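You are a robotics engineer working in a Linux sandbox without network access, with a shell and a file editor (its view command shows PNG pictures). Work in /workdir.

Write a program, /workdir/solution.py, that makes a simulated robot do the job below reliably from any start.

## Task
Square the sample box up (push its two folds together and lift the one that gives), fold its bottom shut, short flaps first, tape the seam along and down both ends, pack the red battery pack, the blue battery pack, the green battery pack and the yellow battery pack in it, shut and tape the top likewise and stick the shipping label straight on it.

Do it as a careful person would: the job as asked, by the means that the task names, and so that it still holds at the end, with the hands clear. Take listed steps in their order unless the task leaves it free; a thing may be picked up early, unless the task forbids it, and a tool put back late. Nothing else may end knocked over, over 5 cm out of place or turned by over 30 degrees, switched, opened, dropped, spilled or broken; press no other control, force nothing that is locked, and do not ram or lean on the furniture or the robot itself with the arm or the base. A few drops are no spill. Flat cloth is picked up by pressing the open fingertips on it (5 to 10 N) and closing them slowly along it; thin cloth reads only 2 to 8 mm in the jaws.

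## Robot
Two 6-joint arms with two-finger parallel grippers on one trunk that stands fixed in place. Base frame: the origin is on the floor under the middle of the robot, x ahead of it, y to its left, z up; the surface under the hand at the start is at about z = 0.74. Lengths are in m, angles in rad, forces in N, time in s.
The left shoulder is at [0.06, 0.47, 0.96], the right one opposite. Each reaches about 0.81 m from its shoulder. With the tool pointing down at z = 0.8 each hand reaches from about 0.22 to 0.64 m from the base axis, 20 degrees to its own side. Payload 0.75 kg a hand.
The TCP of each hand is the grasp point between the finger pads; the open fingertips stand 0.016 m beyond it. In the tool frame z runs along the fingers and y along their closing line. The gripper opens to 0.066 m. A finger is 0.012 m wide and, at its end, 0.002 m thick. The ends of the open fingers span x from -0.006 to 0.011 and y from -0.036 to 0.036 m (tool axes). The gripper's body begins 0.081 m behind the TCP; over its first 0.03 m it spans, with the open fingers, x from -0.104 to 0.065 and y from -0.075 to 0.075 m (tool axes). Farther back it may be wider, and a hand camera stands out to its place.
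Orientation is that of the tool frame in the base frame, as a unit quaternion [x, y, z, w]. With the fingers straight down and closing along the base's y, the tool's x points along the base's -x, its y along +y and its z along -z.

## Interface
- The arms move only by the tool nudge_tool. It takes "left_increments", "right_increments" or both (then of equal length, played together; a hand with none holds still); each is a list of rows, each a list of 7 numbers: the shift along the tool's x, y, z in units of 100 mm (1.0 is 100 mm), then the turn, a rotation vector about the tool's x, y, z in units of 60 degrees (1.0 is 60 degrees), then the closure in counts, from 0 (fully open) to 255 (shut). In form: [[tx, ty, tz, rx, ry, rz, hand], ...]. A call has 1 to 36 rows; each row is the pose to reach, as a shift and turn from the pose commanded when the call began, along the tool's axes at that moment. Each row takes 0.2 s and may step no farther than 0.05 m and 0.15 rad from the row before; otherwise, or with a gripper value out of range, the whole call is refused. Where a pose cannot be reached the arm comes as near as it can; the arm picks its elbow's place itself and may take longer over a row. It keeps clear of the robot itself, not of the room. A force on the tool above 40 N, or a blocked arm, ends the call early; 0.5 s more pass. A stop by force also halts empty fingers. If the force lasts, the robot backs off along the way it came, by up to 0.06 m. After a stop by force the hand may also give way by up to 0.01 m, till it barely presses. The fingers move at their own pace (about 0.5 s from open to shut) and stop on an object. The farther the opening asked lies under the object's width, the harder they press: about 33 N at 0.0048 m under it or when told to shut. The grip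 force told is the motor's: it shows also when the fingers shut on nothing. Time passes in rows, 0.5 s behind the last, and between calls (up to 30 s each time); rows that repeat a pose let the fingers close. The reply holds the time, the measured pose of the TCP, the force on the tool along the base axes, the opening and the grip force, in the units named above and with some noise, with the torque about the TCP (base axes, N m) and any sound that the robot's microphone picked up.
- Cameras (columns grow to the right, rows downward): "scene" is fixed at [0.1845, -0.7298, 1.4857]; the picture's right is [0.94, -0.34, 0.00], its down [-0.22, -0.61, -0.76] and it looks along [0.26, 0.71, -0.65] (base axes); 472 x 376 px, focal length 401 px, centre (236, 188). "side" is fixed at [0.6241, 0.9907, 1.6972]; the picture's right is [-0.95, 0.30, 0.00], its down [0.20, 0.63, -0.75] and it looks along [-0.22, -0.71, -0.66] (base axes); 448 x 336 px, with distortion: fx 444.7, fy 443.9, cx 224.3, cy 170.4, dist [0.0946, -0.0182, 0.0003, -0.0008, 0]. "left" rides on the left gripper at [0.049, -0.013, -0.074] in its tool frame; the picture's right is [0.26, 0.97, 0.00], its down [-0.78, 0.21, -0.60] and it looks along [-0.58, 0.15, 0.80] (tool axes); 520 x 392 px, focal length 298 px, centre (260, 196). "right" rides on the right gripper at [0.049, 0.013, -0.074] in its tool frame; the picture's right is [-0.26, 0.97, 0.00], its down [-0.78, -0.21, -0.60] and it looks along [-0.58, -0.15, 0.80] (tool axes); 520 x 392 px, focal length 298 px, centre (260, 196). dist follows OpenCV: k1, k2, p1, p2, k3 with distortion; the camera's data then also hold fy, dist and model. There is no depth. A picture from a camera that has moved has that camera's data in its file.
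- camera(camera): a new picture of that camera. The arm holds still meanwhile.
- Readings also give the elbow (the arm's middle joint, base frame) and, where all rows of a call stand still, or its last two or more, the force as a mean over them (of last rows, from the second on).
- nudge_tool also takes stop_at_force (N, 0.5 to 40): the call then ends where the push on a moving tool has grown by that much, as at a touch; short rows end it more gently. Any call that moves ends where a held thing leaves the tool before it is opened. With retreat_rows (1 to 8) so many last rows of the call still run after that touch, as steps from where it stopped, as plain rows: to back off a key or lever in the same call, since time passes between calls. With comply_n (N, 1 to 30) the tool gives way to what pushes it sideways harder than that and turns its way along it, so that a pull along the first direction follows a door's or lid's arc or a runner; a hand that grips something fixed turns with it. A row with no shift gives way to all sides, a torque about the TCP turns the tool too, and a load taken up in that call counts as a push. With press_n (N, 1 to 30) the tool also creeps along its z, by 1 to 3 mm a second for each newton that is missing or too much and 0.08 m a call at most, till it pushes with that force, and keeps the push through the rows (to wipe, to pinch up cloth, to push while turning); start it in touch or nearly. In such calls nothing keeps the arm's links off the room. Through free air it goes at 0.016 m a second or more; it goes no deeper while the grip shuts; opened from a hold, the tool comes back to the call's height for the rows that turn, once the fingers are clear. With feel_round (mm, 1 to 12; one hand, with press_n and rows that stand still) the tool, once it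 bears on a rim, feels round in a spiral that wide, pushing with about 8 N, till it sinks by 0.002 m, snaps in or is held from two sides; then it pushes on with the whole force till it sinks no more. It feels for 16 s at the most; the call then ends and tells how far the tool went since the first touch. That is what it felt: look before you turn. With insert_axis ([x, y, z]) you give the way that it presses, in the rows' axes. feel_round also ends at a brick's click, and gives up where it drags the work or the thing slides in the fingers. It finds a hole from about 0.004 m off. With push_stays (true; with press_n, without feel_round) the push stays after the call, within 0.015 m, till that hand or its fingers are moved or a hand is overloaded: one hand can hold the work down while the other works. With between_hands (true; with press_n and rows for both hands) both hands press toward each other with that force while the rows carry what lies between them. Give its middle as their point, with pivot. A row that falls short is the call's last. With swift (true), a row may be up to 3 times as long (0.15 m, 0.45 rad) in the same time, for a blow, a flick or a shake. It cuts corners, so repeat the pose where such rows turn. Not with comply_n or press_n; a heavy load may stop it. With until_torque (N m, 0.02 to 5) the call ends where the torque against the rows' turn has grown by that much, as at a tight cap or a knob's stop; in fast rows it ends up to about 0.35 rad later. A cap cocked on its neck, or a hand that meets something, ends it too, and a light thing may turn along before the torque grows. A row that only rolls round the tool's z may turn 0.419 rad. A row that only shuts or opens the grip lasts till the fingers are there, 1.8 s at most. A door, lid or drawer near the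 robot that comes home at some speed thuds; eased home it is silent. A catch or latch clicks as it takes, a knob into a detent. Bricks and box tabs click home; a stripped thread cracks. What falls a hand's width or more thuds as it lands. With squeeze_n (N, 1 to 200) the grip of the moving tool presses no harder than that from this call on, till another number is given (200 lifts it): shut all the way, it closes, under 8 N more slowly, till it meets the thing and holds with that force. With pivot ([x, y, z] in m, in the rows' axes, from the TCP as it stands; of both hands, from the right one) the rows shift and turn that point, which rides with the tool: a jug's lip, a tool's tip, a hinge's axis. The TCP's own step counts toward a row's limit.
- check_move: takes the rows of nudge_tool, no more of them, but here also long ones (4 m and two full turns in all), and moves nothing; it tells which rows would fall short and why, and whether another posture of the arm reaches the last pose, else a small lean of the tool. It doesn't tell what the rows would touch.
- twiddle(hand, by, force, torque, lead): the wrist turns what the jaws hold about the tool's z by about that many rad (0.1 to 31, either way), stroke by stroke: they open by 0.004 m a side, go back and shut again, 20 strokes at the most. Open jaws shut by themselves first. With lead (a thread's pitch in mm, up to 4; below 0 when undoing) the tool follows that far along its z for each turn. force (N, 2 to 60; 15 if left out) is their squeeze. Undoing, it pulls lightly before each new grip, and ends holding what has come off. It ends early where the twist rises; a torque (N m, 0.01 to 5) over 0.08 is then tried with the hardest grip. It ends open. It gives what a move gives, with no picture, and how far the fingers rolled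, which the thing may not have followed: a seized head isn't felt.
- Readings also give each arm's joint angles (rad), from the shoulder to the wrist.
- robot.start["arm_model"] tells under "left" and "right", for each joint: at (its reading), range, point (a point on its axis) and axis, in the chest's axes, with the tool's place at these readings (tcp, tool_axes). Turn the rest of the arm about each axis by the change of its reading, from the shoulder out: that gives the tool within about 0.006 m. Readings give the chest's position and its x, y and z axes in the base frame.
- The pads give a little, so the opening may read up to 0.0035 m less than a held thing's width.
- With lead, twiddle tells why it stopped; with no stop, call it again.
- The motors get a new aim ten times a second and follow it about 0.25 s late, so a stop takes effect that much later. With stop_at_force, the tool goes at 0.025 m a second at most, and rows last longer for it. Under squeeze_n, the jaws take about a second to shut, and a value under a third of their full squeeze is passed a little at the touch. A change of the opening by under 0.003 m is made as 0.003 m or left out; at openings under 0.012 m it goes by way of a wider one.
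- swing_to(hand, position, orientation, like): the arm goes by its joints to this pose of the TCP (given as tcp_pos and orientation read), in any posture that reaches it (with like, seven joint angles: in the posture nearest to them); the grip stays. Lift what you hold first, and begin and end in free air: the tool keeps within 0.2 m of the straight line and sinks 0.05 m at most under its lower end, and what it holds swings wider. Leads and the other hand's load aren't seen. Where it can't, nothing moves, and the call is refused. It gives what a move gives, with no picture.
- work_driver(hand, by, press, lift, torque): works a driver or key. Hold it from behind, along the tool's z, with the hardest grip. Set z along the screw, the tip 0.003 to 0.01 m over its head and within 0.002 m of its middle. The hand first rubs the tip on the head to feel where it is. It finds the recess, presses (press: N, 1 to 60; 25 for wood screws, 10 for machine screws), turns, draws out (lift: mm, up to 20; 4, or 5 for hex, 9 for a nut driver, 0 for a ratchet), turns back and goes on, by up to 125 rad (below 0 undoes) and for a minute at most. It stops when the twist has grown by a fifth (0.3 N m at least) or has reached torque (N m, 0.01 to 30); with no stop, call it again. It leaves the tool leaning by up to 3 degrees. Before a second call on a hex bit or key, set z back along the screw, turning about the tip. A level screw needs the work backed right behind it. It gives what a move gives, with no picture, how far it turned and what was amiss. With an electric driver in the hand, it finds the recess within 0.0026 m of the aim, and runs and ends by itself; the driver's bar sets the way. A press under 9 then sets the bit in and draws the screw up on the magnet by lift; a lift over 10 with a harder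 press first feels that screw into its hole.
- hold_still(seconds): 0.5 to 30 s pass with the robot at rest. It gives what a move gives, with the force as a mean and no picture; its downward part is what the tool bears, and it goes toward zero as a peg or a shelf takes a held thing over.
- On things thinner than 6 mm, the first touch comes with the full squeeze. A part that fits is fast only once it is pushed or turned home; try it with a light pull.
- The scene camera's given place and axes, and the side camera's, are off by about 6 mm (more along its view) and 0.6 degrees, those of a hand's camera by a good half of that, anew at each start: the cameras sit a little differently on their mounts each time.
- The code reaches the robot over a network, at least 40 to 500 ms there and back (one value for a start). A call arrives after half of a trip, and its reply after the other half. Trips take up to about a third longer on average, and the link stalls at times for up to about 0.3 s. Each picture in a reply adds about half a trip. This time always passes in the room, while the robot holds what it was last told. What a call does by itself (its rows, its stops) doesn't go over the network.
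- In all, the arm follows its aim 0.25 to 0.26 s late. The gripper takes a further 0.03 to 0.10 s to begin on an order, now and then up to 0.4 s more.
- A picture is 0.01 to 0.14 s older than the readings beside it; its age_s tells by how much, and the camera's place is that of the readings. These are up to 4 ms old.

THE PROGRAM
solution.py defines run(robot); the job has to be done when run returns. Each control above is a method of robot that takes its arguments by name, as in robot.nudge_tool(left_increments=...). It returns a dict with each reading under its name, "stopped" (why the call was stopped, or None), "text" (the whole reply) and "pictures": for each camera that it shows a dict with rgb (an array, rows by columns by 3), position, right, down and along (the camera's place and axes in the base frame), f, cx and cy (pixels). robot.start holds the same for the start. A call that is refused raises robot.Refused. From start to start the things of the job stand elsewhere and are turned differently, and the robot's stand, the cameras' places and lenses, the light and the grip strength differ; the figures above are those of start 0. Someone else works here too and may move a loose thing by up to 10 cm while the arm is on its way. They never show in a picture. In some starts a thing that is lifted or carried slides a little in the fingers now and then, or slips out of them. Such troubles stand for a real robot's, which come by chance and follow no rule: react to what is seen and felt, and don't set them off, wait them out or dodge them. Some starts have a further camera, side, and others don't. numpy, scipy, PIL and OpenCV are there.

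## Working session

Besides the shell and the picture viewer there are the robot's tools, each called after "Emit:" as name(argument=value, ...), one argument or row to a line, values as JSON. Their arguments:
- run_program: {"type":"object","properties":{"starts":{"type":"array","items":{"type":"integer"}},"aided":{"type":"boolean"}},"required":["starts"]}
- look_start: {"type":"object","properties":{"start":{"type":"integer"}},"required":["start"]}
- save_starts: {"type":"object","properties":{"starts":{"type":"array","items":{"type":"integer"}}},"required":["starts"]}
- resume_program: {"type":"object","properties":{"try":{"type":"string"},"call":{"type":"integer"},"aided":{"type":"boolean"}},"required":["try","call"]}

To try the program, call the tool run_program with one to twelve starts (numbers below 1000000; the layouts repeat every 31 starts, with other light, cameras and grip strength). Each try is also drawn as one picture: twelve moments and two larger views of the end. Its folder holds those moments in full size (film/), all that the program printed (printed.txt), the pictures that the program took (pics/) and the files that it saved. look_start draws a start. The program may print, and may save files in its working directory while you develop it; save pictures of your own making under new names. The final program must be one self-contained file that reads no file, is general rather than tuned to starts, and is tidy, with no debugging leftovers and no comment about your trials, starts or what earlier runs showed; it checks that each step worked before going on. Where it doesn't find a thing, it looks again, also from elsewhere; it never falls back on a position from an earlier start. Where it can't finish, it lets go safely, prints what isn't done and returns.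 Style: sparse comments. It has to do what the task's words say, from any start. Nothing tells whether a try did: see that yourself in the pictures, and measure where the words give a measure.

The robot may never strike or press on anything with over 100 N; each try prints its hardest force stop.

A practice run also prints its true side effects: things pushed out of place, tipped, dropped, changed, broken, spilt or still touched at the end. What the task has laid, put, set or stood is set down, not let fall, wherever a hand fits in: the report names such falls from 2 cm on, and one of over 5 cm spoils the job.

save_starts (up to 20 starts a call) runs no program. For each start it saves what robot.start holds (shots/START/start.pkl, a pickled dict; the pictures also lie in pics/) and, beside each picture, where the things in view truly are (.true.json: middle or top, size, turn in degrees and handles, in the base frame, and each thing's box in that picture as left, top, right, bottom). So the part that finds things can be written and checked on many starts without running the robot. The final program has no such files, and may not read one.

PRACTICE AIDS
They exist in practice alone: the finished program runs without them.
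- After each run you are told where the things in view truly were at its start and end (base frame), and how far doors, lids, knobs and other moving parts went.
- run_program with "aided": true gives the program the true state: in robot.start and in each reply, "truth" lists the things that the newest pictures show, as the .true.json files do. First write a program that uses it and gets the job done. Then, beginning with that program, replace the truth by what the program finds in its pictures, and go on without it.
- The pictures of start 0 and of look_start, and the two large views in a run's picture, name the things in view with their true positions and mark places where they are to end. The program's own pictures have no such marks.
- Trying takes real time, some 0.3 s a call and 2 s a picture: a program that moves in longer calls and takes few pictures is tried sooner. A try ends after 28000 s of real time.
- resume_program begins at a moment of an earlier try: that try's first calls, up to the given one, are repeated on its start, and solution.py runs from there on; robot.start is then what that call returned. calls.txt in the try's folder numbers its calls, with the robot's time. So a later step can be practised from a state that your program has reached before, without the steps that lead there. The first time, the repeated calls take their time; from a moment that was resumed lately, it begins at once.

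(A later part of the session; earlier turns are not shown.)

```bash
cd /workdir; cat p/b_rig.py
```

```text
class Rig:
    """Both arms, commanded in calibrated base coordinates, with a force that the fingertips are to exert."""

    def __init__(self, robot):
        self.robot = robot
        self.arm = {h: Arm(h) for h in HANDS}
        self.q, self.width = {}, {}
        self.take(robot.start)
        self.sent, self.goal, self.trim, self.heading, self.push = {}, {}, {}, {}, {}
        self.grip = {h: OPEN for h in HANDS}
        self.blocks = {'platform': [(pose([0, 0, 0.44]), [0.185, 0.6, 0.405])],
                       'back row': [(pose([0.98, 0, 0.74]), [0.3, 1.0, 0.09]), (pose([1.03, 0, 0.74]), [0.3, 1.0, 0.3])]}
        self.lens = {}
        for h, arm in self.arm.items():
            self.lens[h] = arm.eye = inv(arm.fk(self.q[h])) @ camera_pose(robot.start['pictures'][h])
        self.floor = 0.86
        self.random = np.random.default_rng(0)
        self.adrift = set()
        for h in HANDS:
            self.restart(h, self.q[h])

    def restart(self, h, q):
        self.sent[h] = self.goal[h] = q
        self.trim[h], self.heading[h], self.push[h] = np.zeros(6), np.zeros(6), np.zeros(3)

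    def take(self, reply):
        self.last = reply
        for h, arm in self.arm.items():
            rough = np.delete(reply[h + '_joint angles'], 2)
            T = pose(reply[h + '_tcp_pos'], Rot.from_quat(reply[h + '_orientation']).as_matrix())
            q = arm.nearest(arm.ik(T), rough)
            self.q[h] = q if q is not None and np.abs(q - rough).max() < 0.01 else rough
            self.width[h] = reply[h + '_width']

    def now(self, h):
        return self.arm[h].tool(self.q[h])

    def aim(self, h):
        return self.arm[h].tool(self.goal[h])

    def miss(self, h):
        point = self.arm[h].point
        return apply(self.now(h), point) - apply(self.aim(h), point)

    def force(self, h):
        return np.array(self.last[h + '_wrist_force'])

    def commands(self, h, track, pushes):
        """The postures to command so that the soft joints follow the track."""
        out = [self.sent[h]]
        for q, push in zip(track, pushes):
            self.heading[h] = np.clip(self.heading[h] + (q - self.goal[h]) / 0.006, -1, 1)
            self.goal[h], self.push[h] = q, push
            out.append(q + self.trim[h] + self.arm[h].lead(q, self.heading[h], push))
        return np.array(out)

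    def play(self, tracks, grips=None, pushes=None):
        """Runs joint tracks of equal length."""
        self.grip.update(grips or {})
        commands = {h: self.commands(h, track, pushes[h] if pushes else [self.push[h]] * len(track))
                    for h, track in tracks.items()}
        sizes = np.max([[gap(self.arm[h].fk(a), self.arm[h].fk(b)) / [0.046, 0.14] for a, b in zip(Q, Q[1:])]
                        for h, Q in commands.items()], (0, 2))
        times = [(k, (i + 1) / n) for k, n in enumerate(sizes.astype(int) + 1) for i in range(n)]
        for first in range(0, len(times), 36):
            rows = {}
            for h, Q in commands.items():
                back, rows[h] = inv(self.arm[h].fk(self.sent[h])), []
                for k, t in times[first:first + 36]:
                    self.sent[h] = Q[k] * (1 - t) + Q[k + 1] * t
                    D = back @ self.arm[h].fk(self.sent[h])
                    rows[h].append(np.r_[D[:3, 3] * 10, rotvec(D[:3, :3]) * 3 / np.pi, self.grip[h]].tolist())
            self.call('nudge_tool', tracks, **{h + '_increments': rows[h] for h in rows})

    def call(self, control, hands, **arguments):
        """After a call that ends early, the commanded pose is known only roughly until the arm has swung."""
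        try:
            self.take(getattr(self.robot, control)(**arguments))
            if self.last['stopped']:
                raise Trouble(self.last['stopped'])
            if 'out of reach' in self.last['text']:
                raise FellShort('a pose was out of reach')
        except (Trouble, self.robot.Refused) as cause:
            for h in hands:
                self.restart(h, self.q[h])
                self.adrift.add(h)
            raise cause if isinstance(cause, Trouble) else Trouble(str(cause))

    def follow(self, paths, step=0.02, swing=0.08, rest=0):
        """Moves in straight lines through stations, each a pose or a (pose, force); both hands keep in step."""
        legs = {h: [(self.aim(h), self.push[h])] + [S if isinstance(S, tuple) else (S, np.zeros(3))
                                                    for S in (P if isinstance(P, list) else [P])]
                for h, P in paths.items()}
        poses, pushes = {h: [] for h in legs}, {h: [] for h in legs}
        for k in range(1, len(next(iter(legs.values())))):
            sizes = [(*gap(P[k - 1][0], P[k][0]), np.linalg.norm(P[k][1] - P[k - 1][1])) for P in legs.values()]
            n = max(1, int(np.ceil((np.array(sizes) / [step, swing, 3.0]).max() - 1e-6)))
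            for (h, P), t in product(legs.items(), np.arange(1, n + 1) / n):
                poses[h].append(blend(P[k - 1][0], P[k][0], t))
                pushes[h].append(P[k - 1][1] * (1 - t) + P[k][1] * t)
        tracks = {h: self.arm[h].track(self.goal[h], P + P[-1:] * rest) for h, P in poses.items()}
        for h, track in tracks.items():
            if track is None:
                raise Trouble('the %s hand cannot reach %s' % (h, poses[h][-1][:3, 3].round(2)))
        self.play(tracks, None, {h: F + F[-1:] * rest for h, F in pushes.items()})

    def sweep(self, h, *postures, grip=None, step=0.035):
        """Moves along straight lines in joint space."""
        arm, track = self.arm[h], [self.goal[h]]
        for q in postures:
            fine = np.linspace(track[-1], q, 9)
            sizes = [gap(arm.fk(a), arm.fk(b)) / [step, step * 3.3] for a, b in zip(fine, fine[1:])]
            n = max(1, int(np.ceil(8 * max(np.max(sizes), np.abs(fine[1] - fine[0]).max() / 0.16))))
            track += list(np.linspace(track[-1], q, n + 1)[1:])
        self.trim[h], self.push[h] = self.trim[h] * 0.5, np.zeros(3)
        self.play({h: track[1:]}, None if grip is None else {h: grip})

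    def settle(self, *hands, tries=3, near=0.0012):
        """Trims the command until the readings agree with the goal."""
        for _ in range(tries):
            off = [h for h in hands if (gap(self.now(h), self.aim(h)) > [near, near * 10]).any()]
            if not off:
                break
            for h in off:
                self.trim[h] = np.clip(self.trim[h] + 0.8 * (self.goal[h] - self.q[h]), -0.06, 0.06)
            self.play({h: [self.goal[h]] for h in off})

    def steer(self, h, free):
        """Trims away the error of the working point, except along the way in which it presses."""
        arm, e = self.arm[h], -self.miss(h)
        w = rotvec(self.aim(h)[:3, :3] @ self.now(h)[:3, :3].T)
        q = self.goal[h] + arm.offsets
        J = np.vstack([arm.levers(q, arm.point).T, 0.15 * arm.joints(q)[1].T])
        step = np.linalg.solve(J.T @ J + 1e-4 * np.eye(6), J.T @ np.r_[e - free * (e @ free), w * 0.15])
        self.trim[h] = np.clip(self.trim[h] + 0.7 * step, -0.06, 0.06)

    def wait(self, seconds):
        self.take(self.robot.hold_still(seconds=float(seconds)))

    def jaws(self, h, count):
        self.play({h: [self.goal[h]] * 2}, {h: count})

    def room(self, h, Q, floor=None, fingers=True, skip=()):
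        """The least distance from things and from the other arm, for each posture."""
        centres, radii = self.arm[h].balls(Q, self.width[h], fingers)
        d = centres[..., 2] - (self.floor if floor is None else floor)
        for name, blocks in self.blocks.items():
            for block in blocks * (name not in skip):
                d = np.minimum(d, outside(block, centres))
        if OTHER[h] not in skip:
            others, sizes = self.arm[OTHER[h]].balls(self.goal[OTHER[h]], self.width[OTHER[h]])
            d = np.minimum(d, (np.linalg.norm(centres[:, :, None] - others[0], axis=-1) - sizes).min(-1) - 0.005)
        return np.minimum((d - radii).min(1), self.arm[h].own_room(Q))

    def route(self, h, q):
        """A clear way: straight in the joints, in a low arch with a load, else the shortest through random postures."""
        arm, start = self.arm[h], self.goal[h]
        ends = self.room(h, [start, q])

        def clear(way):
            Q = np.vstack([np.linspace(a, b, int(np.abs(b - a).max() / 0.04) + 2) for a, b in zip(way, way[1:])])
            need = np.min([end - 0.002 + 0.06 * np.abs(Q - e).max(1) for end, e in zip(ends, (start, q))], 0)
            return (self.room(h, Q) >= np.minimum(need, 0.025)).all()

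        def between(t, spread):
            noise = self.random.normal(size=6) * [0.5, 0.5, 0.5, 1, 1, 0.7] - [0.4, 0.5, 0, 0, 0, 0]
            return np.clip(start + (q - start) * t + noise * spread, arm.LOW + 0.05, arm.HIGH - 0.05)

        def arch(rise, t):
            middle = start + (q - start) * t
            a, m, b = (apply(arm.tool(e), TIP) for e in (start, middle, q))
            return arm.moved(middle, a + (b - a) * t + Z * rise * np.sin(np.pi * t) - m)

        if clear([start, q]):
            return [q]
        for rise in np.arange(0, 0.2, 0.025) if arm.weight else []:
            way = [start, *[arch(rise, t) for t in np.arange(1, 6) / 6], q]
            if arm.margin(np.array(way)) > 0.03 and clear(way):
                return way[1:]
        for spread in (0.3, 0.6, 1.0, 1.5):
            ways = [[start, between(self.random.random(), spread), q] for _ in range(120)]
            ways += [[start, between(0.1, spread), between(0.9, spread), q] for _ in range(240)]
            for way in sorted(ways, key=lambda w: np.linalg.norm(np.diff(w, axis=0), axis=1).sum()):
                if self.room(h, way[1:-1]).min() > 0.015 and clear(way):
                    return way[1:]
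        raise Trouble('there is no clear way for the %s hand' % h)

    def go(self, h, q, grip=None, step=0.035):
        """Moves through free air, by swinging the joints where the wrist does not follow."""
        with suppress(FellShort):
            self.sweep(h, *self.route(h, q), grip=grip, step=step)
        if np.abs(self.q[h] - q).max() > 0.3:
            self.restart(h, self.q[h])
            self.adrift.add(h)
        if h in self.adrift:
            for via in self.route(h, q):
                T = self.arm[h].fk(via)
                self.call('swing_to', [h], hand=h, position=T[:3, 3].tolist(), like=np.insert(via, 2, 0).tolist(),
                          orientation=Rot.from_matrix(T[:3, :3]).as_quat().tolist())
                self.restart(h, via)
            self.adrift.remove(h)

    def choose(self, h, paths, costs=None, skip=()):
        """Of several paths, each starting in free air: the index of the easiest, its first posture and its cost."""
        arm, fixed, found = self.arm[h], {'platform', 'back row'}, []
        for k, path in enumerate(paths):
            path = path[:1] + [blend(A, B, t) for A, B in zip(path, path[1:])
                               for t in np.linspace(0, 1, 2 + int(max(gap(A, B) / [0.09, 0.5])))[1:]]
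            for q in arm.postures(path[0]):
                Q = arm.track(q, path)
                if Q is None or arm.margin(Q) < 0.025 or np.abs(np.diff(Q[:, 3], prepend=q[3])).max() > 1.2:
                    continue
                air = self.room(h, Q[0], skip=[name for name in skip if name in HANDS])[0]
                loose = min(self.room(h, Q, 0, False, {*skip, *fixed}).min(),
                            self.room(h, Q, 0, True, {*self.blocks} - {'label'} | {*skip, *HANDS}).min())
                room = min(air, self.room(h, Q, TABLE + 0.01, False, {*self.blocks} - fixed | {*HANDS}).min()), loose
                cost = np.abs(q - self.goal[h]) @ [0.2, 0.2, 0.2, 0.3, 0.2, 0.15] + 0.3 * np.abs(Q[:, 3]).max()
                cost += 10 * max(0, 0.25 - arm.margin(Q)) + 5 * max(0, 0.35 - np.abs(Q[:, 4]).min())
                cost += 200 * sum(max(0, 0.012 - d) for d in room) + 0.3 * np.abs(np.diff(Q[:, 3], prepend=q[3])).max()
                if min(room) > -0.004:
                    found.append((k, q, cost + (0 if costs is None else costs[k])))
        if not found:
            raise Trouble('the %s hand cannot get to its work' % h)
        return min(found, key=lambda e: e[2])

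    def enter(self, h, paths, grip=None, costs=None, skip=()):
        k, q, _ = self.choose(h, paths, costs, skip)
        self.go(h, q, grip)
        return k

    def park(self, h):
        self.go(h, np.array([0.35, -0.35, 1.75, 0, 1.65, 0.35]), OPEN)

    def shoot(self, h):
        """A picture with the fingers and the other arm masked out, and the posture that it was taken in."""
        arm, other = self.arm[h], OTHER[h]
        self.play({h: [self.goal[h]] * 3})
        picture = self.robot.camera(camera=h)['pictures'][h]
        q = arm.nearest(arm.ik(camera_pose(picture) @ inv(self.lens[h])), self.q[h])
        q = self.q[h] if q is None or np.abs(q - self.q[h]).max() > 0.05 else q
        view = View(picture, arm.tool(q) @ arm.eye)
        if self.grip[h] == OPEN:
            view.free *= arm.free
        centres, radii = self.arm[other].balls(self.q[other], self.width[other])
        depths = apply(inv(view.place), centres[0])[:, 2]
        for uv, radius, depth in zip(view.project(centres[0]), radii, depths):
            if depth > 0.05:
                cv2.circle(view.free, tuple(map(int, uv)), int((radius + 0.01) / depth * view.f), 0, -1)
        return view, q

    def look(self, h, target, way=None, far=0.28):
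        """A view of the target from a place that is easy to reach, if possible along the given way."""
        arm, paths, costs = self.arm[h], [], []
        sight, headings = arm.eye[:3, :3] @ unit([0, -0.15, 1]), np.arange(18) * np.pi / 9
        turns = [turn(Z, a) @ frame(lean(X, pitch), Y) for a, pitch in product(headings, (-20, -5, 10))]
        if way is not None and way[2] > -0.6:
            turns = [frame(way, turn(way, a) @ Z) @ frame(sight, Y).T for a in headings]
        for R, more in product(turns, (0, 0.06)):
            paths.append([pose(target - R @ (sight * (far + more) + arm.eye[:3, 3]), R)])
            costs.append(3 * more + (-0.6 * R[2, 0] if way is None else 3 * np.linalg.norm(R @ sight - way)))
        self.enter(h, paths, OPEN, costs)
        return self.shoot(h)[0]
```

```bash
cd /workdir; sed -n 1,186p p/e_job.py; sed -n 1214,1229p p/e_job.py; cat p/z_run.py; grep -n "class Gun" -A42 p/c_see.py
```

```text
# ---------------------------------------------------------------- the job

PACKS = 'red', 'blue', 'green', 'yellow'
FLAT_STATION = np.array([0.375, -0.125, rad(-90)])
FOLD_STATION = np.array([0.365, -0.045, rad(90)])
TAPE_STATION = np.array([0.362, -0.04, 0])
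PACK_STATION = np.array([0.365, -0.015, rad(2)])
WORK_AREA = flat(0.36, -0.14, 0), (0.15, 0.235, 1)
HALF_LENGTH, HALF_WIDTH = Carton.LONG + Carton.BOARD, Carton.WIDE + Carton.BOARD
RUBBED = (-0.025, 0), (-0.046, 0), (-0.046, 0.025), (-0.046, -0.025), (0.045, -0.025), (0.045, 0.025), (0.02, 0)
SURVEY = {'left': [[-0.43, 0.46, 1.76, 1.05, 1.83, 0.33], [0.18, -0.12, 2.21, 1.17, 0.63, 0.8],
                   [-0.18, 0.9, 0.92, 1.21, 1.79, 1.51], [0.31, 0.81, 0.83, 1.1, 1.19, 1.62],
                   [1.19, 0.75, 0.73, -0.37, 1.66, 2.35], [1.32, 0.36, 1.27, -0.22, 1.68, 1.35],
                   [0.98, -0.1, 2.42, -1.92, 0.52, -0.39], [1.35, -0.42, 2.39, -1.03, 0.76, -1.27],
                   [1.3, 0.96, 0.66, -1.1, 1.85, -1.86], [0.21, 0.39, 1.34, 0.43, 1.64, -1.08],
                   [0.82, 0.19, 1.59, -0.26, 1.78, -0.61]],
          'right': [[0.54, -0.13, 2.4, 1.71, 0.45, -0.16], [0.04, 0.83, 0.81, 1.1, 1.87, 0.85],
                    [0.13, -0.11, 2.15, 0.74, 0.37, 2.58], [1.29, 0.08, 2.03, -0.75, 0.35, 2.57],
                    [0.34, 0.98, 0.52, 0.77, 1.58, 2.57], [1.33, 0.7, 0.57, -0.18, 1.93, 1.05],
                    [1.07, -0.03, 2.41, -1.97, 0.47, -0.27], [1.17, 0.98, 0.53, -0.93, 1.8, -1.09],
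                    [0.99, 0.46, 1.28, -0.41, 1.92, -1.16], [0.27, 0.87, 0.76, 0.77, 1.8, -0.22],
                    [-0.09, 0.01, 1.77, 0.11, 1.45, 0.69]]}


def swept(points, stations):
    """Where points of a thing come to as it slides through the stations."""
    return np.vstack([apply(flat(*x), points) for a, b in zip(stations, stations[1:]) for x in np.linspace(a, b, 7)[1:]])


class Bench:
    """Where the things on the table are, as last seen."""

    def __init__(self, rig):
        self.rig, self.model, self.at = rig, {}, {}

    def note(self, name, model, x):
        self.model[name], self.at[name] = model, np.array(x, float)
        self.rig.blocks[name] = model.bulk(self.at[name])

    def place(self, name):
        return self.model[name].place(self.at[name])

    def scan(self):
        rig, shots = self.rig, []
        for h in HANDS:
            rig.park(h)
        for h in HANDS:
            for q in np.array(SURVEY[h]):
                if rig.room(h, q)[0] > 0:
                    rig.go(h, q)
                    view, q = rig.shoot(h)
                    shots.append((h, q, view))
            rig.park(h)
        return shots

    def survey(self):
        rig, shots = self.rig, self.scan()
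        calibrate(rig.arm, shots)
        views = [view for *_, view in shots]
        things = {'box': (FlatCarton(), np.r_[FLAT_STATION, FlatCarton.REST]), 'gun': (Gun(), [0.45, -0.55, 0, 0]),
                  'label': (Label(), [0.6, 0.1, 0, 0]), **{name: (Pack(name), [0.45, 0.1, 0, 0]) for name in PACKS}}
        fits = {name: model.fit(views, np.array(x, float), 0.45) for name, (model, x) in things.items()}
        heights = [snap(views, things[name][0], x, np.r_[0.01, 0.01, 0.1, 0.02, [0.002] * (len(x) - 4)],
                        (10, 7, 5, 3, 2, 2))[0][[0, 1, 3]] for name, (x, _) in fits.items()]
        self.level(np.array(heights), views)
        for name, (x, _) in fits.items():
            self.note(name, things[name][0], things[name][0].refine(views, x * (np.arange(len(x)) != 3))[0])
        grid, wood, seen = top_view(views, 'brown', TABLE, 0.005)
        bare = (wood > 0.6) & seen
        for name in ('box',) + PACKS:
            bare |= outside(rig.blocks[name][0], grid) < 0.012
        self.bare = cv2.distanceTransform(cv2.morphologyEx(bare.astype(np.uint8), cv2.MORPH_CLOSE, np.ones((3, 3))),
                                          cv2.DIST_L2, 5) * 0.005
        rig.floor = 0.79

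    def level(self, heights, views):
        """Corrects the calibration so that the things lie on a level table at its height."""
        A = np.c_[np.ones(len(heights)), heights[:, 0] - 0.45, heights[:, 1]]
        z, sx, sy = least_squares(lambda p: np.r_[(A @ p - heights[:, 2]) / 0.001, p / [0.02, 0.015, 0.015]],
                                  np.zeros(3), loss='soft_l1').x
        M = inv(up(about(np.array([0.45, 0, TABLE]), turn([sy, -sx, 0], 1)), z))
        for arm in self.rig.arm.values():
            arm.mount = M @ arm.mount
        for view in views:
            view.place = M @ view.place

    def find(self, name, *guesses, hands=HANDS):
        """Looks at a thing, from new places if need be; guesses are (model, parameters). Tells which one holds."""
        guesses = [(model, x * (np.arange(len(x)) != 3)) for model, x in guesses or [(self.model[name], self.at[name])]]
        self.rig.blocks[name] = [block for model, x in guesses for block in model.bulk(x)]
        aim, enough, stray = guesses[0], guesses[0][0].enough, guesses[0][0].stray
        for attempt in range(4):
            views = [view for *_, view in self.scan()] if attempt == 2 else self.watch(*aim, hands, attempt % 3)
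            fits = [(*model.fit(views, x, 0.01), k) for k, (model, x) in enumerate(guesses)]
            x, score, k = max(fits, key=lambda fit: fit[1])
            if score < enough + 0.2:
                fits = [(*guesses[i][0].fit(views, guesses[i][1], stray if attempt < 2 else 0.6), i)
                        for i in {0, 1 % len(guesses), k, len(guesses) - 1}]
                x, score, k = max([(x, score + 0.07 * (score > enough), k)] + fits, key=lambda fit: fit[1])
            if score > enough:
                self.note(name, guesses[k][0], x)
                return k
            if score > 0.6 * enough:
                aim = guesses[k][0], x
        raise Trouble('the %s is not to be seen' % name)

    def watch(self, model, x, hands, attempt):
        """A view for each of the hands from its side, by the other hand if it cannot get there."""
        target, far, views = model.place(x)[:3, 3], (0.24 if isinstance(model, Slab) else 0.37) + 0.04 * attempt, []
        for h, k in zip(hands, (1, -1)):
            way = lean([0.55 + k * (0.5 - attempt), -SIDE[h], 0], 35) if len(hands) > 1 or attempt else None
            if hands == [h, h]:
                way = lean([k, (0.6 * attempt - 0.3) * SIDE[h], 0], 16)
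                if isinstance(model, Gun):
                    way = lean(k * turn(Z, x[2] + 0.6 * attempt) @ Y, 30)
            try:
                views.append(self.rig.look(h, target, way, far))
            except Trouble:
                self.rig.park(h)
                views.append(self.rig.look(OTHER[h], target, way, far))
        return views

    def unmoved(self, name, h):
        """A last look from just over the thing."""
        view = self.rig.shoot(h)[0]
        model, before = self.model[name], self.at[name]
        x, share = snap([view], model, before, model.spread * 0.3, (12, 8, 5, 3, 3))
        return share * model.likeness([view], x) > model.glimpse and np.hypot(*(x - before)[:2]) < model.play

    def room(self, points, skip=(), blocks=()):
        """How far points on the table are from the things."""
        blocks = list(blocks) + [block for name in self.model if name not in skip for block in self.rig.blocks[name]]
        return np.min([np.min([outside(block, points + Z * z) for z in (0.01, 0.075)], 0) for block in blocks], 0)

    def bareness(self, points):
        """How far points on the table are from its edges and from the things that are no part of the job."""
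        return sample(self.bare, ((points - ground_map(TABLE, 0.005)[0, 0]) / 0.005)[..., 1::-1])

    def crowding(self, name, points):
        return np.maximum(0, 0.015 - np.minimum(self.room(points, [name]), self.bareness(points))).mean()


class Job:
    def __init__(self, robot):
        self.rig = Rig(robot)
        self.bench = Bench(self.rig)
        self.packed, self.expected, self.berth = [], [], None
        self.gun, self.gun_home, self.gun_rest, self.gun_handled = None, None, None, False
        self.label_home, self.label_goal = None, None

    def attempt(self, action, *args):
        for count in range(6):
            try:
                if count and 'box' in self.bench.at:
                    self.find_box()
                    if self.berth is not None:
                        self.slide_box(self.berth)
                return action(*args)
            except (Trouble, ValueError, ArithmeticError, IndexError, cv2.error) as trouble:
                print('trouble:', trouble)
                self.recover()
        raise Trouble('all attempts have failed')

    def recover(self):
        """Sets down what is held and takes the hands away."""
        for h in HANDS:
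            self.rig.arm[h].point = TIP
            with suppress(Trouble):
                self.lift(h)
        for h in HANDS * 2:
            with suppress(Trouble):
                if h == 'right' and self.gun is not None:
                    self.return_gun()
                self.rig.park(h)

    def lift(self, h):
        rig = self.rig
        for rise in (0.1, 0.05, 0.02):
            q = rig.arm[h].moved(rig.goal[h], rise * unit(Z - 0.5 * rig.aim(h)[:3, 2] * [1, 1, 0]))
            if rig.arm[h].margin(q) > 0:
                return rig.sweep(h, q, step=0.015)

    # ------------------------------------------------------------ packs

        self.rig.park(h)

    def steps(self):
        def closing(end):
            return [('fold the short %s flaps' % end, self.fold_short_flaps),
                    *[('turn the box for taping', self.slide_box, TAPE_STATION)] * (end == 'bottom'),
                    ('fold the long %s flaps' % end, self.fold_long_flaps), ('tape the ' + end, self.tape),
                    ('put the tape gun back', self.stow_gun)]

        return [('find the things', self.bench.survey), ('clear the place for the box', self.tidy, self.in_the_way),
                ('bring the box to its place', self.bring_box), ('fetch the far packs', self.tidy, self.far_off),
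                ('square the box up', self.square), ('stand the box bottom up', self.stand_up), *closing('bottom'),
                ('turn the box over', self.turn_over), ('place the box for packing', lambda: self.slide_box(self.station())),
                ('spread the top flaps', self.spread_long_flaps),
                *[('pack the %s battery pack' % name, self.pack, name) for name in PACKS], *closing('top'),
                ('stick the label on', self.stick_label)]


def run(robot):
    job = Job(robot)
    steps, undone = job.steps(), []
    for k, (text, action, *args) in enumerate(steps):
        try:
            job.attempt(action, *args)
        except Trouble:
            undone.append(text)
            if action != job.stow_gun:
                undone += [step[0] for step in steps[k + 1:]]
                break
    job.recover()
    print('not done: ' + '; '.join(undone) if undone else 'done')
387:class Gun(Solid):
388-    """The tape gun on its side: the head at +x, the roll on top."""
389-    ROLL, ROLLER = np.array([0.037, 0.0095, 0.029]), np.array([0.1425, -0.0505, 0.029])
390-    HANDLE = pose([-0.0893, -0.017, 0.029]), (0.0642, 0.0095, 0.0175)
391-    CIRCLES = (0.054, 0.053), (0.054, 0.005), (0.037, 0.055)
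392-    BALLS = np.array([[*ROLL, 0.058], [0.12, -0.03, 0.029, 0.04], [-0.09, -0.017, 0.029, 0.022],
393-                      [-0.135, -0.017, 0.029, 0.022]])
394-    shade, height, radius, twist, stray = 'red', 0.05, 0.17, np.pi, 0.3
395-
396-    def shape(self, p):
397-        handle = (np.abs(p - self.HANDLE[0][:2, 3]) < self.HANDLE[1][:2]).all(-1)
398-        return handle | (np.linalg.norm(p - self.ROLL[:2], axis=-1) < 0.037)
399-
400-    def place(self, x):
401-        return flat(*x[:3], TABLE + x[3])
402-
403-    def blocks(self, x):
404-        return [(self.place(x) @ self.HANDLE[0], self.HANDLE[1])]
405-
406-    def bulk(self, x):
407-        return self.blocks(x) + [(self.place(x) @ pose([0.07, 0, 0.029]), (0.09, 0.066, 0.029))]
408-
409-    def outline(self, x):
410-        a = np.arange(60) * np.pi / 30
411-        out = np.c_[np.cos(a), np.sin(a), 0 * a]
412-        rings = [np.stack([np.r_[self.ROLL[:2], z] + r * out, np.cross(Z, out), out * (r > 0.05) - Z * (r < 0.05),
413-                           0 * out + Z * np.sign(z - 0.029)]) for r, z in self.CIRCLES]
414-        return np.concatenate([super().outline(x), self.placed(self.place(x), np.concatenate(rings, 1))], 1)
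415-
416-    def visible(self, x, points, view):
417-        core = [(self.place(x) @ pose(self.ROLL, turn(Z, a)), (0.0375, 0.0375, 0.024)) for a in (0, 0.52, 1.05)]
418-        return super().visible(x, points, view) & ~hidden(points, view.place[:3, 3], core)
419-
420-    def likeness(self, views, x):
421-        shown = max(view.shows(self.lines(x)[0]).mean() for view in views)
422-        return max(0.5, super().likeness(views, x)) * min(1.0, shown / 0.6)
423-
424-
425-class TiltedGun(Gun):
426-    """The gun in any other pose than flat on its plate. Further parameters: its roll and its pitch."""
427-    POSES = rad([[11, 0], [-11, 0], [0, 11], [0, -11], [90, -7], [-90, -21], [180, 0]])
428-    PLATE = np.array([[-39, 26, 1], [68, 23, 1], [146, -48, 1], [140, -58, 1], [-39, -31, 1], [-39, 26, 1]]) / 1000
429-    FEET = np.array([[x + r * np.cos(a), y + r * np.sin(a), 0.029 + k * z] for a in np.arange(24) * np.pi / 12 for k in (1, -1)
```

```bash
cd /workdir; cat p/dev.py; cat mk.sh mkf.sh; cat t76.py t74.py; cat dry.py | head -80
```

```text
# ================= dev harness
import glob, pickle, time, traceback, copy, io, sys
np.set_printoptions(suppress=True, linewidth=200, precision=4)
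LOG = []; FINDS = []; CFG = dict(resume=None, stop=99, fix=True, snaps=True, strict=True)
import builtins
OUT=[]
def print(*a):
    s=' '.join(map(str,a)); e=sys.exc_info()[1]
    if a and a[0]=='trouble:' and e is not None: s+=' '+type(e).__name__+str(['%s:%d'%(f.name,f.lineno) for f in traceback.extract_tb(e.__traceback__)[1:5]])
    OUT.append(s)
class Spy:
    def __init__(self, robot):
        self.r = robot; self.start = robot.start; self.Refused = robot.Refused; self.n = 0; self.truth = []; self.rig=None; self.gauge=np.eye(4)
    def __getattr__(self, name):
        if name.startswith('__'): raise AttributeError(name)
        def call(**k):
            r = getattr(self.r, name)(**k); self.n += 1
            if name=='camera' and r.get('truth'): self.truth += [dict(t,n=self.n) for t in r['truth']]
            g=self.rig; f=sys._getframe(1); where=[]
            while f and f.f_code.co_name not in ('main','attempt'): where.append('%s:%d'%(f.f_code.co_name,f.f_lineno)); f=f.f_back
            LOG.append(dict(n=self.n, call=name, args=k, where=where[::-1], reply={a:b for a,b in r.items() if a not in('text','pictures')}, **({} if g is None else dict(goal={h:g.goal[h].copy() for h in HANDS}, push=dict(g.push)))))
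            if name!='camera':
                extra=[l for l in r['text'].split('\n') if 'out of reach' in l or not l.startswith(('time','left','right','chest','stops so far','heard: rip'))]
                if extra: print('   [%d]'%self.n, where[::-1][:2], ' | '.join(extra)[:200])
            return r
        return call
def true_state(T, name, model, x, gauge):
    """parameters from the truth, in the calibrated frame"""
    x=np.array(x,float); P=lambda p: apply(gauge,p); dy=plan(gauge)[2]
    if name!='box':
        tn={'gun':'red tape gun','label':'shipping label'}.get(name,'battery pack'); c=[t for t in T if t['name']==tn]
        if not c: return None
        n=max(t['n'] for t in c) if tn!='battery pack' else 0
        t=min([t for t in c if t['n']>=n],key=lambda t:np.linalg.norm(P(t['centre'])-model.place(x)[:3,3])); x[:2]=P(t['centre'])[:2]
        yaw=rad(t['yaw']+(90 if name=='label' else 0))+dy; x[2]+=wrap(yaw-x[2],2*np.pi if name=='gun' else np.pi)
        x[3]=t['centre'][2]-TABLE-(0.029 if name=='gun' else model.height-model.half[2]); return x
    D={t['name'][11:]:t for t in T if t['name'].startswith('sample box')}
    def pts(x,flip):
        Bk=model.blocks(x); out={}
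        for k,n in enumerate(np.array(['back','front','right','left'])[flip[0]]):
            W,half=Bk[3*k]; out['' if n=='front' else n+' wall']=('centre',W[:3,3],None)
            for j,(e,en) in enumerate(zip((1,-1),flip[1])): out['%s %s flap'%(n,en)]=('pivot',apply(W,[0,0,e*half[2]]),5+k if j==0 else None)
        return out
    best=None
    for flip in product(([0,1,2,3],[1,0,3,2],[1,0,2,3],[0,1,3,2]),(['bottom','top'],['top','bottom'])):
        ks=[k for k in pts(x,flip) if k in D]
        if len(ks)<3: return None
        def res(p):
            o=pts(np.r_[p,x[5:]],flip); return np.r_[np.concatenate([o[k][1]-P(D[k][o[k][0]]) for k in ks]),(p-x[:5])*[0,0,1e-3,0,1e-3]]
        r=least_squares(res,x[:5],max_nfev=8)
        if abs(r.x[2]-x[2])<0.8 and (best is None or r.cost<best[0].cost): best=r,flip,ks
    if best is None: return None
    r,flip,ks=best; x[:5]=r.x; o=pts(x,flip)
    for k in range(5,9): x[k]=np.nan
    for k in ks:
        if o[k][2]: x[o[k][2]]=rad(D[k]['now'])
    if np.abs(r.fun).max()>0.004: print('      truth fits badly %.3f'%np.abs(r.fun).max())
    return x
def packv(views): return [(cv2.imencode('.png',v.rgb)[1],v.f,v.middle,v.place,np.packbits(v.free>0.5)) for v in views]
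def fmt(x): return ' '.join('%.1f'%v for v in np.r_[x[:2]*1000,np.degrees(x[2]),x[3]*1000,np.degrees(x[4:])])
_find=Bench.find
def find(self,name,*guesses,hands=HANDS):
    spy=self.rig.robot; n0=spy.n; gs=guesses or [(self.model[name],self.at[name])]; seen=[]
    def watch(*a):
        v=Bench.watch(self,*a); seen.append(v); return v
    self.watch=watch; k=None
    try: k=_find(self,name,*guesses,hands=hands)
    finally:
        del self.watch
        T=[t for t in spy.truth if t['n']>n0]; model,x=(self.model[name],self.at[name]) if k is not None else gs[0]
        tx=true_state(T,name,model,x,spy.gauge) if T else None
        FINDS.append(dict(n=spy.n,name=name,guesses=gs,views=[packv(v) for v in seen],k=k,x=x,true=tx,T=T))
        sc=snap(seen[-1],model,x,model.spread,(2,))[1] if seen else 0
        print('  [%d] %s k=%s looks=%d share %.2f at %s'%(spy.n,name,k,len(seen),sc,fmt(x)), '' if tx is None else '| err '+fmt(x-tx))
    if CFG['fix'] and tx is not None:
        tx=np.where(np.isnan(tx),x,tx); e=np.abs(x-tx)
        if name=='box' and tx[5]>1.4: e[7:]=0
        if e[:2].max()>0.005 or e[2]>0.04 or (e[4:]>0.15).any(): print('      FIXED'); self.note(name,model,tx)
    return k
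Bench.find=find
_unmoved=Bench.unmoved
def unmoved(self,name,h):
    rig=self.rig; shoot=rig.shoot; got=[]
    rig.shoot=lambda h: got.append(shoot(h)) or got[-1]
    try: ok=_unmoved(self,name,h)
    finally: del rig.shoot
    m,b=self.model[name],self.at[name]; x,sh=snap([got[0][0]],m,b,m.spread*0.3,(12,8,5,3,3))
    FINDS.append(dict(n=rig.robot.n,name=name,guesses=[(m,b)],views=[packv([got[0][0]])],k='near',x=x,true=None))
    print('  [%d] near %s %s share %.2f moved %s'%(rig.robot.n,name,ok,sh,fmt((x-b)[:4])))
    return ok
Bench.unmoved=unmoved
_measure=Job.measure_gun
def measure_gun(self,least):
    rig=self.rig; shoot=rig.shoot; got=[]; H=self.gun; n0=rig.robot.n
    rig.shoot=lambda h: got.append(shoot(h)) or got[-1]
    try: ok=_measure(self,least)
    finally: del rig.shoot
    D=inv(H)@self.gun; s='  [%d] in hand: roller %s turn %s'%(rig.robot.n,((apply(D,Gun.ROLLER)-Gun.ROLLER)*1000).round(1),np.degrees(rotvec(D[:3,:3])).round(1))
    if rig.robot.truth:
        rig.robot.camera(camera='side' if 'side' in CFG['cams'] else 'scene')
        for t in [t for t in rig.robot.truth if t['n']>n0 and t['name']=='red tape gun'][-1:]:
            G=inv(rig.now('right')@self.gun)@rig.robot.gauge; s+=' true: centre %s handle %s'%(((apply(G,t['centre'])-[0,0,0.029])*1000).round(),((apply(G,t['handles'][0])-[-0.094,-0.0175,0.029])*1000).round())
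    FINDS.append(dict(n=rig.robot.n,name='held',H=H,H2=self.gun,views=[packv([got[0][0]])],k='held')); m=HeldGun(H); x,sh=snap([got[0][0]],m,np.zeros(6),m.spread,(25,15,8,5,3)); print(s,'share %.2f'%sh,(x[[0,2]]*1000).round(),ok); return ok
Job.measure_gun=measure_gun
_scan=Bench.scan
def scan(self):
    shots=_scan(self); self.rig.robot.shots=shots; return shots
Bench.scan=scan
_look=Rig.look
def look(self,h,*a,**k):
    v=_look(self,h,*a,**k); who=sys._getframe(1).f_code.co_name
    if who in('taped','in_box'): FINDS.append(dict(n=self.robot.n,name=who,views=[packv([v])],k=who,at=copy.deepcopy(sys._getframe(1).f_locals['self'].bench.at)))
    return v
Rig.look=look
def after_survey(job,spy):
    b=job.bench; P=[];Q=[]
    for name in PACKS+('gun','label'):
        tx=true_state(spy.truth,name,b.model[name],b.at[name],np.eye(4))
        if tx is not None and np.linalg.norm((tx-b.at[name])[:2])<0.02: P.append(tx[:2]); Q.append(b.at[name][:2])
    if P:
        P=np.c_[P,np.full(len(P),TABLE)]; Q=np.c_[Q,np.full(len(Q),TABLE)]
        r=least_squares(lambda p:(apply(flat(*p,0),P)-Q).ravel(),np.zeros(3),loss='soft_l1',f_scale=0.001); spy.gauge=flat(*r.x,0); print('  gauge',((apply(spy.gauge,[.4,0,0])-[.4,0,0])*1000).round(1),'%.2f'%np.degrees(r.x[2]))
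    V=[v for *_,v in spy.shots]
    for name in b.at:
        m=b.model[name]; tx=true_state(spy.truth,name,m,b.at[name],spy.gauge) if spy.truth else None
        print('  %s share %.2f at %s'%(name,snap(V,m,b.at[name],m.spread,(2,))[1],fmt(b.at[name][:4])),'' if tx is None else '| err '+fmt((b.at[name]-tx)[:4]))
    pickle.dump(([(h,q) for h,q,_ in spy.shots],packv(V),job.rig.lens,spy.truth,spy.gauge),open('survey.pkl','wb'))
def checkpoint(job,spy,k):
    job.rig.robot=None; last=job.rig.last; job.rig.last={a:b for a,b in last.items() if a!='pictures'}
    class P(pickle.Pickler):
        def persistent_id(self,o): return o.__name__ if isinstance(o,type) and globals().get(o.__name__) is o and o.__module__==Job.__module__ else None
    P(open('ck%02d.pkl'%k,'wb')).dump((job,spy.n,spy.gauge,CFG['cams'])); job.rig.robot=spy
    return P
class U(pickle.Unpickler):
    def persistent_load(self,name): return globals()[name]
class PP(pickle.Pickler):
    def persistent_id(self,o): return o.__name__ if isinstance(o,type) and globals().get(o.__name__) is o and o.__module__==Job.__module__ else None
def sync(job,spy):
    T=spy.camera(camera='scene')['truth']
    if 'side' in CFG['cams']: T=T+spy.camera(camera='side')['truth']
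    P={tuple(np.round(t['centre'],2)):t for t in T if t['name']=='battery pack'}
    for name in PACKS: job.rig.blocks[name]=[]
    for name,t in zip(PACKS,P.values()): job.bench.note(name,Pack(name,t['centre'][2]-TABLE+0.01),np.r_[t['centre'][:2],rad(t['yaw']),0])
def main(robot):
    spy=Spy(robot); first=0
    if robot.start['time']>1:
        cks=[(f,U(open(f,'rb')).load()) for r in CFG['resume'] for f in glob.glob('/workdir/runs/%s*/ck*.pkl'%r)]
        f,ck=min(cks,key=lambda c:1e-4*abs(c[1][0].rig.last['time']-robot.start['time'])+sum(np.abs(np.array(c[1][0].rig.last[h+'_tcp_pos'])-robot.start[h+'_tcp_pos']).sum()*10+np.abs(np.array(c[1][0].rig.last[h+'_joint angles'])-robot.start[h+'_joint angles']).sum() for h in HANDS)); first=int(f[-6:-4])
        if 'ck' in CFG or len(ck)>4:
            if len(ck)>4: CFG.update(ck[4]); ck=ck[:4]
            else: f='/workdir/runs/%s/ck%02d.pkl'%CFG['ck']; ck=U(open(f,'rb')).load(); first=CFG['ck'][1]
            rig=ck[0].rig; rig.take(robot.start)
            for h in HANDS: rig.restart(h,rig.q[h]); rig.adrift.add(h)
        job,spy.n,spy.gauge,CFG['cams']=ck; job.rig.robot=spy; spy.rig=job.rig; print('resumed',f,job.rig.last['time'],robot.start['time'])
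        exec(CFG.get('do',''),globals(),locals())
    else: job=Job(spy); CFG['cams']=list(robot.start['pictures'])
    spy.rig=job.rig
    for k,(text,action,*args) in list(enumerate(job.steps()))[first:CFG['stop']]:
        print('== %d %s [%d] t=%.0f'%(k,text,spy.n,job.rig.last['time'])); checkpoint(job,spy,k)
        try: action(*args) if CFG['strict'] else job.attempt(action,*args)
        except Trouble:
            if action!=job.stow_gun: raise
            print('trouble: NOT STOWED')
        finally:
            if CFG['snaps'] and k:
                c='side' if 'side' in CFG['cams'] else 'scene'; cv2.imwrite('s%02d.png'%k,spy.camera(camera=c)['pictures'][c]['rgb'][...,::-1])
        if k==0: after_survey(job,spy)
    checkpoint(job,spy,k+1)
    job.recover()
    print('DONE t=%.0f'%job.rig.last['time'])
def run(robot):
    try: main(robot)
    except BaseException as e: print('FAILED',repr(e),[(f.name,f.lineno) for f in traceback.extract_tb(e.__traceback__)[2:]])
    finally:
        PP(open('log.pkl','wb')).dump((LOG,FINDS)); open('out.txt','w').write('\n'.join(OUT)+'\n')
        builtins.print([s for s in OUT if s.startswith('==')][-1:],*[s[:200] for s in OUT if s.startswith(('trouble','FAILED','DONE'))][-4:],sep='\n')
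#!/bin/sh
# usage: mk.sh "python statement that sets CFG"
cd /workdir/p; cat [a-h]_*.py dev.py > ../solution.py; echo "$1" >> ../solution.py; python3 -m py_compile ../solution.py
#!/bin/sh
cd /workdir/p; cat [a-h]_*.py z_run.py > ../solution.py; python3 -m py_compile ../solution.py
exec(open('lglib.py').read())
src=open('runs/068_start185/solution.py').read().split('\n')
for i in range(2182,2196): print(i+1,src[i].strip()[:100])
for d in sorted(glob.glob('runs/068_start*')):
    run=d[5:]; L,F=ld(run)
    try: rig=job_at(run,9).rig
    except Exception: continue
    rows={}
    for e in L:
        w=e['where'][1] if len(e['where'])>1 else ''
        if e['call']=='nudge_tool' and w.startswith('lay_strip:') and 2185<=int(w[10:])<=2191:
            rig.take(e['reply']); H=[f for f in F if f['name']=='held' and f['n']<e['n']][-1]['H2']; pt=apply(H,Gun.ROLLER)
            m=(apply(rig.now('right'),pt)-apply(rig.arm['right'].tool(e['goal']['right']),pt))*1000
            s='%3.0f,%3.0f F%2.0f w%.1f'%(m[0],m[2],rig.force('right')[0],rig.width['right']*1000); k=int(w[10:])
            if k==2185: rows={k:s}
            elif k in (2186,2188): rows[k,e['n']]=s
            elif k==2189: rows.setdefault(k,s)
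            elif k==2191: print(run[-3:],e['n'],' | '.join(rows.values()),'g%.0f'%e['reply']['right_grasp_force'])
exec(open('lglib.py').read())
for d in sorted(glob.glob('runs/068_start*')):
    run=d[5:]; L,F=ld(run)
    try: rig=job_at(run,9).rig
    except Exception: continue
    out=open(d+'/out.txt').read(); rows=[]
    for e in L:
        w=e['where'][1] if len(e['where'])>1 else ''
        if e['call']=='nudge_tool' and w in ('lay_strip:2204','lay_strip:2205','lay_strip:2207','lay_strip:2208'):
            rig.take(e['reply']); H=[f for f in F if f['name']=='held' and f['n']<e['n']][-1]['H2']; pt=apply(H,Gun.ROLLER)
            m=(apply(rig.now('right'),pt)-apply(rig.arm['right'].tool(e['goal']['right']),pt))*1000
            lm=(apply(rig.now('left'),TIP)-apply(rig.arm['left'].tool(e['goal']['left']),TIP))*1000
            s='%3.0f,%3.0f F%3.0f w%.1f L%2.0f'%(m[0],m[2],rig.force('right')[0],rig.width['right']*1000,lm[0])
            if w.endswith('04'): rows=[s]
            elif w.endswith('08'): print(run[-3:],e['n'],' | '.join(rows),'g%.0f'%e['reply']['right_grasp_force'],'snap' if '[%d]'%e['n'] in out else '-')
            else: rows.append(s)
exec(open('off.py').read()); exec(open('lay.py').read().split("if __name__")[0])
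import traceback,faulthandler
class Bot:
    Refused=KeyError
    def __init__(s): s.start=pickle.load(open('shots/0/start.pkl','rb'))
def play(self,tracks,grips=None,pushes=None,**o):
    f=sys._getframe(1); where=[]
    while f and f.f_code.co_name not in ('<module>','attempt','dry'): where.append('%s:%d'%(f.f_code.co_name,f.f_lineno)); f=f.f_back
    for h,tr in tracks.items():
        tr=np.array(tr); j=np.abs(np.diff(np.vstack([self.goal[h],tr]),axis=0)).max()
        self.goal[h]=self.q[h]=self.sent[h]=tr[-1]; self.grip[h]=(grips or {}).get(h,self.grip[h])
        self.width[h]=max(0.066*(1-self.grip[h]/255),0.0504 if any(w.startswith("carry") for w in where) else 0.022 if h=="right" and any(w.startswith("lay_strip") for w in where) else 0)
        if pushes: self.push[h]=pushes[h][-1]
        if j>0.45: NOTE.append((where[::-1][:2],h,'jump %.2f'%j))
        if self.arm[h].margin(tr)<0.03: NOTE.append((where[::-1][:2],h,'margin %.2f'%self.arm[h].margin(tr)))
    for h,tr in tracks.items():
        c,r=self.arm[h].balls(np.array(tr),self.width[h],False)
        for name,bl in self.blocks.items():
            d=min([(outside(b,c)-r).min() for b in bl],default=1)
            if d<-0.002 and name!='box' and not(name=='gun' and 'gun' in ' '.join(where)): NOTE.append(([" ".join(where[::-1][1:3])],h,"%s %.3f"%(name,d)))
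        c,r=self.arm[h].balls(np.array(tr),self.width[h]); o,s=self.arm[OTHER[h]].balls(np.array(tracks.get(OTHER[h],[self.goal[OTHER[h]]])),self.width[OTHER[h]])
        d=(np.linalg.norm(c[:,:,None]-o[:,None],axis=-1)-r[:,None]-s).min()
        if d<0.003: NOTE.append((where[::-1][:2],h,'other arm %.3f'%d))
    self.rows+=len(tr)+3
Rig.wait=lambda *a:None; Rig.play=play; Rig.shoot=lambda s,h:(None,s.goal[h]); Rig.rows=0
def find(self,name,*g,hands=HANDS):
    m,x=(g or [(self.model[name],self.at[name])])[0]; self.note(name,m,x); self.watch(m,np.array(x,float),hands,0); return 0
def taped(s,h,e,way):
    c=s.rim()[0]+e*HALF_LENGTH; s.rig.look(h,c,way,0.24); C=s.rig.aim(h)@s.rig.arm[h].eye; d=C[:3,3]-c
    if unit(d)@e<0.4 or os.environ.get('V'): print('   taped',h,'facing %.2f far %.2f'%(unit(d)@e,np.linalg.norm(d)),s.rig.goal[h].round(2))
    return True
_route=Rig.route
def route(s,h,q):
    w=_route(s,h,q)
    if len(s.arm[h].cargo) and (len(w) in (2,3) or os.environ.get("V")): print('   route',sys._getframe(2).f_code.co_name,[s.arm[h].tool(v)[:3,3].round(2) for v in [s.goal[h]]+w],'own %.3f'%min(s.arm[h].own_room(np.linspace(a,b,20)).min() for a,b in zip([s.goal[h]]+w,w)))
    return w
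Rig.route=route
Bench.find=find; Bench.unmoved=lambda *a:True; Job.taped=taped; Job.in_box=lambda s,n:np.linalg.norm((s.at(n)-s.at("box"))[:2])<0.03 and (s.packed.append(n) or s.rig.blocks.update({n:[]}) or True); Job.measure_gun=lambda *a:True
def survey(self):
    T=layout(S); g=lambda n:[t for t in T if t['name']==n]
    fs=sorted(glob.glob('runs/*_start*/survey.pkl')); fs=[f for f in fs if int(f.split('start')[1].split('/')[0])%31==S and os.path.exists(f.replace('survey','ck01'))]
    if fs:
        b=U(open(fs[-1].replace('survey','ck01'),'rb')).load()[0].bench; self.bare=b.bare
        for n in b.at: self.note(n,b.model[n],b.at[n])
    else:
        t=(g('sample box') or [dict(centre=[0.42,-0.25],yaw=-90)])[0]; a=rad(t['yaw']); c=np.array(t['centre'][:2])+0.075*np.array([np.cos(a),np.sin(a)])
        self.note('box',FlatCarton(),np.r_[c,a,FlatCarton.REST]); self.note('gun',Gun(),[0.44,min(-0.45,c[1]-0.29),rad(S%7*6-18),0])
        t=g('shipping label')[0]; self.note('label',Label(),[*t['centre'][:2],rad(t['yaw']+90),0]); ly=t['centre'][1]
        for n,t in zip(np.random.default_rng(S).permutation(PACKS),g('battery pack')): self.note(str(n),Pack(str(n)),[*t['centre'][:2],rad(t['yaw']),0])
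        cb=(g('clipboard') or [dict(centre=[0.5,ly+0.27])])[0]['centre']; G=ground_map(TABLE,0.005)
        bare=(G[...,0]>cb[0]-0.28)&(G[...,1]<cb[1]+0.1)&(outside((flat(cb[0],cb[1],0),(0.115,0.08,1)),G)>0)&(G[...,0]<0.66)
        self.bare=cv2.distanceTransform(bare.astype(np.uint8),cv2.DIST_L2,5)*0.005
    self.rig.floor=0.79
    for h in HANDS: self.rig.park(h)
class U(pickle.Unpickler):
    def persistent_load(self,name): return globals()[name]
Bench.survey=survey
_tb=Job.tip_box
def tb(s,m,st,*a):
    _tb(s,m,st,*a); d=s.at("box")[1]-st[1]
    if abs(d)>0.01: print("   tip",m.stance,int(m.other_end>0),"dy %.2f"%d)
Job.tip_box=tb
for S in map(int,sys.argv[1:]):
    faulthandler.dump_traceback_later(150,exit=True); job=Job(Bot()); t0=time.time(); print('#### layout',S)
    for k,(text,action,*args) in enumerate(job.steps()):
        NOTE=[]; t1=time.time()
        try: action(*args); err=None
        except Exception as e: err=traceback.format_exc(limit=-3) if not isinstance(e,Trouble) else str(e)+' '+str([(f.name,f.lineno) for f in traceback.extract_tb(e.__traceback__)[1:4]])
        N={}
        for w,h,s in NOTE: N.setdefault((w[0],h,s.split()[0]),s)
        if N or err or time.time()-t1>25: print(k,text,'%.0fs'%(time.time()-t1),[(a[0],a[1][0],b) for a,b in N.items()],err or '')
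        if k==3: print('  packs',[(n[0],*job.at(n)[:2].round(2).tolist(),round(np.degrees(job.at(n)[2])),int(job.bench.model[n].height/0.02)) for n in PACKS])
        if err: break
    print('  %.0f s cpu, %.0f s robot, box'%(time.time()-t0,job.rig.rows*0.2),job.at('box').round(3))
if os.environ.get('X'): exec(os.environ['X'])
```

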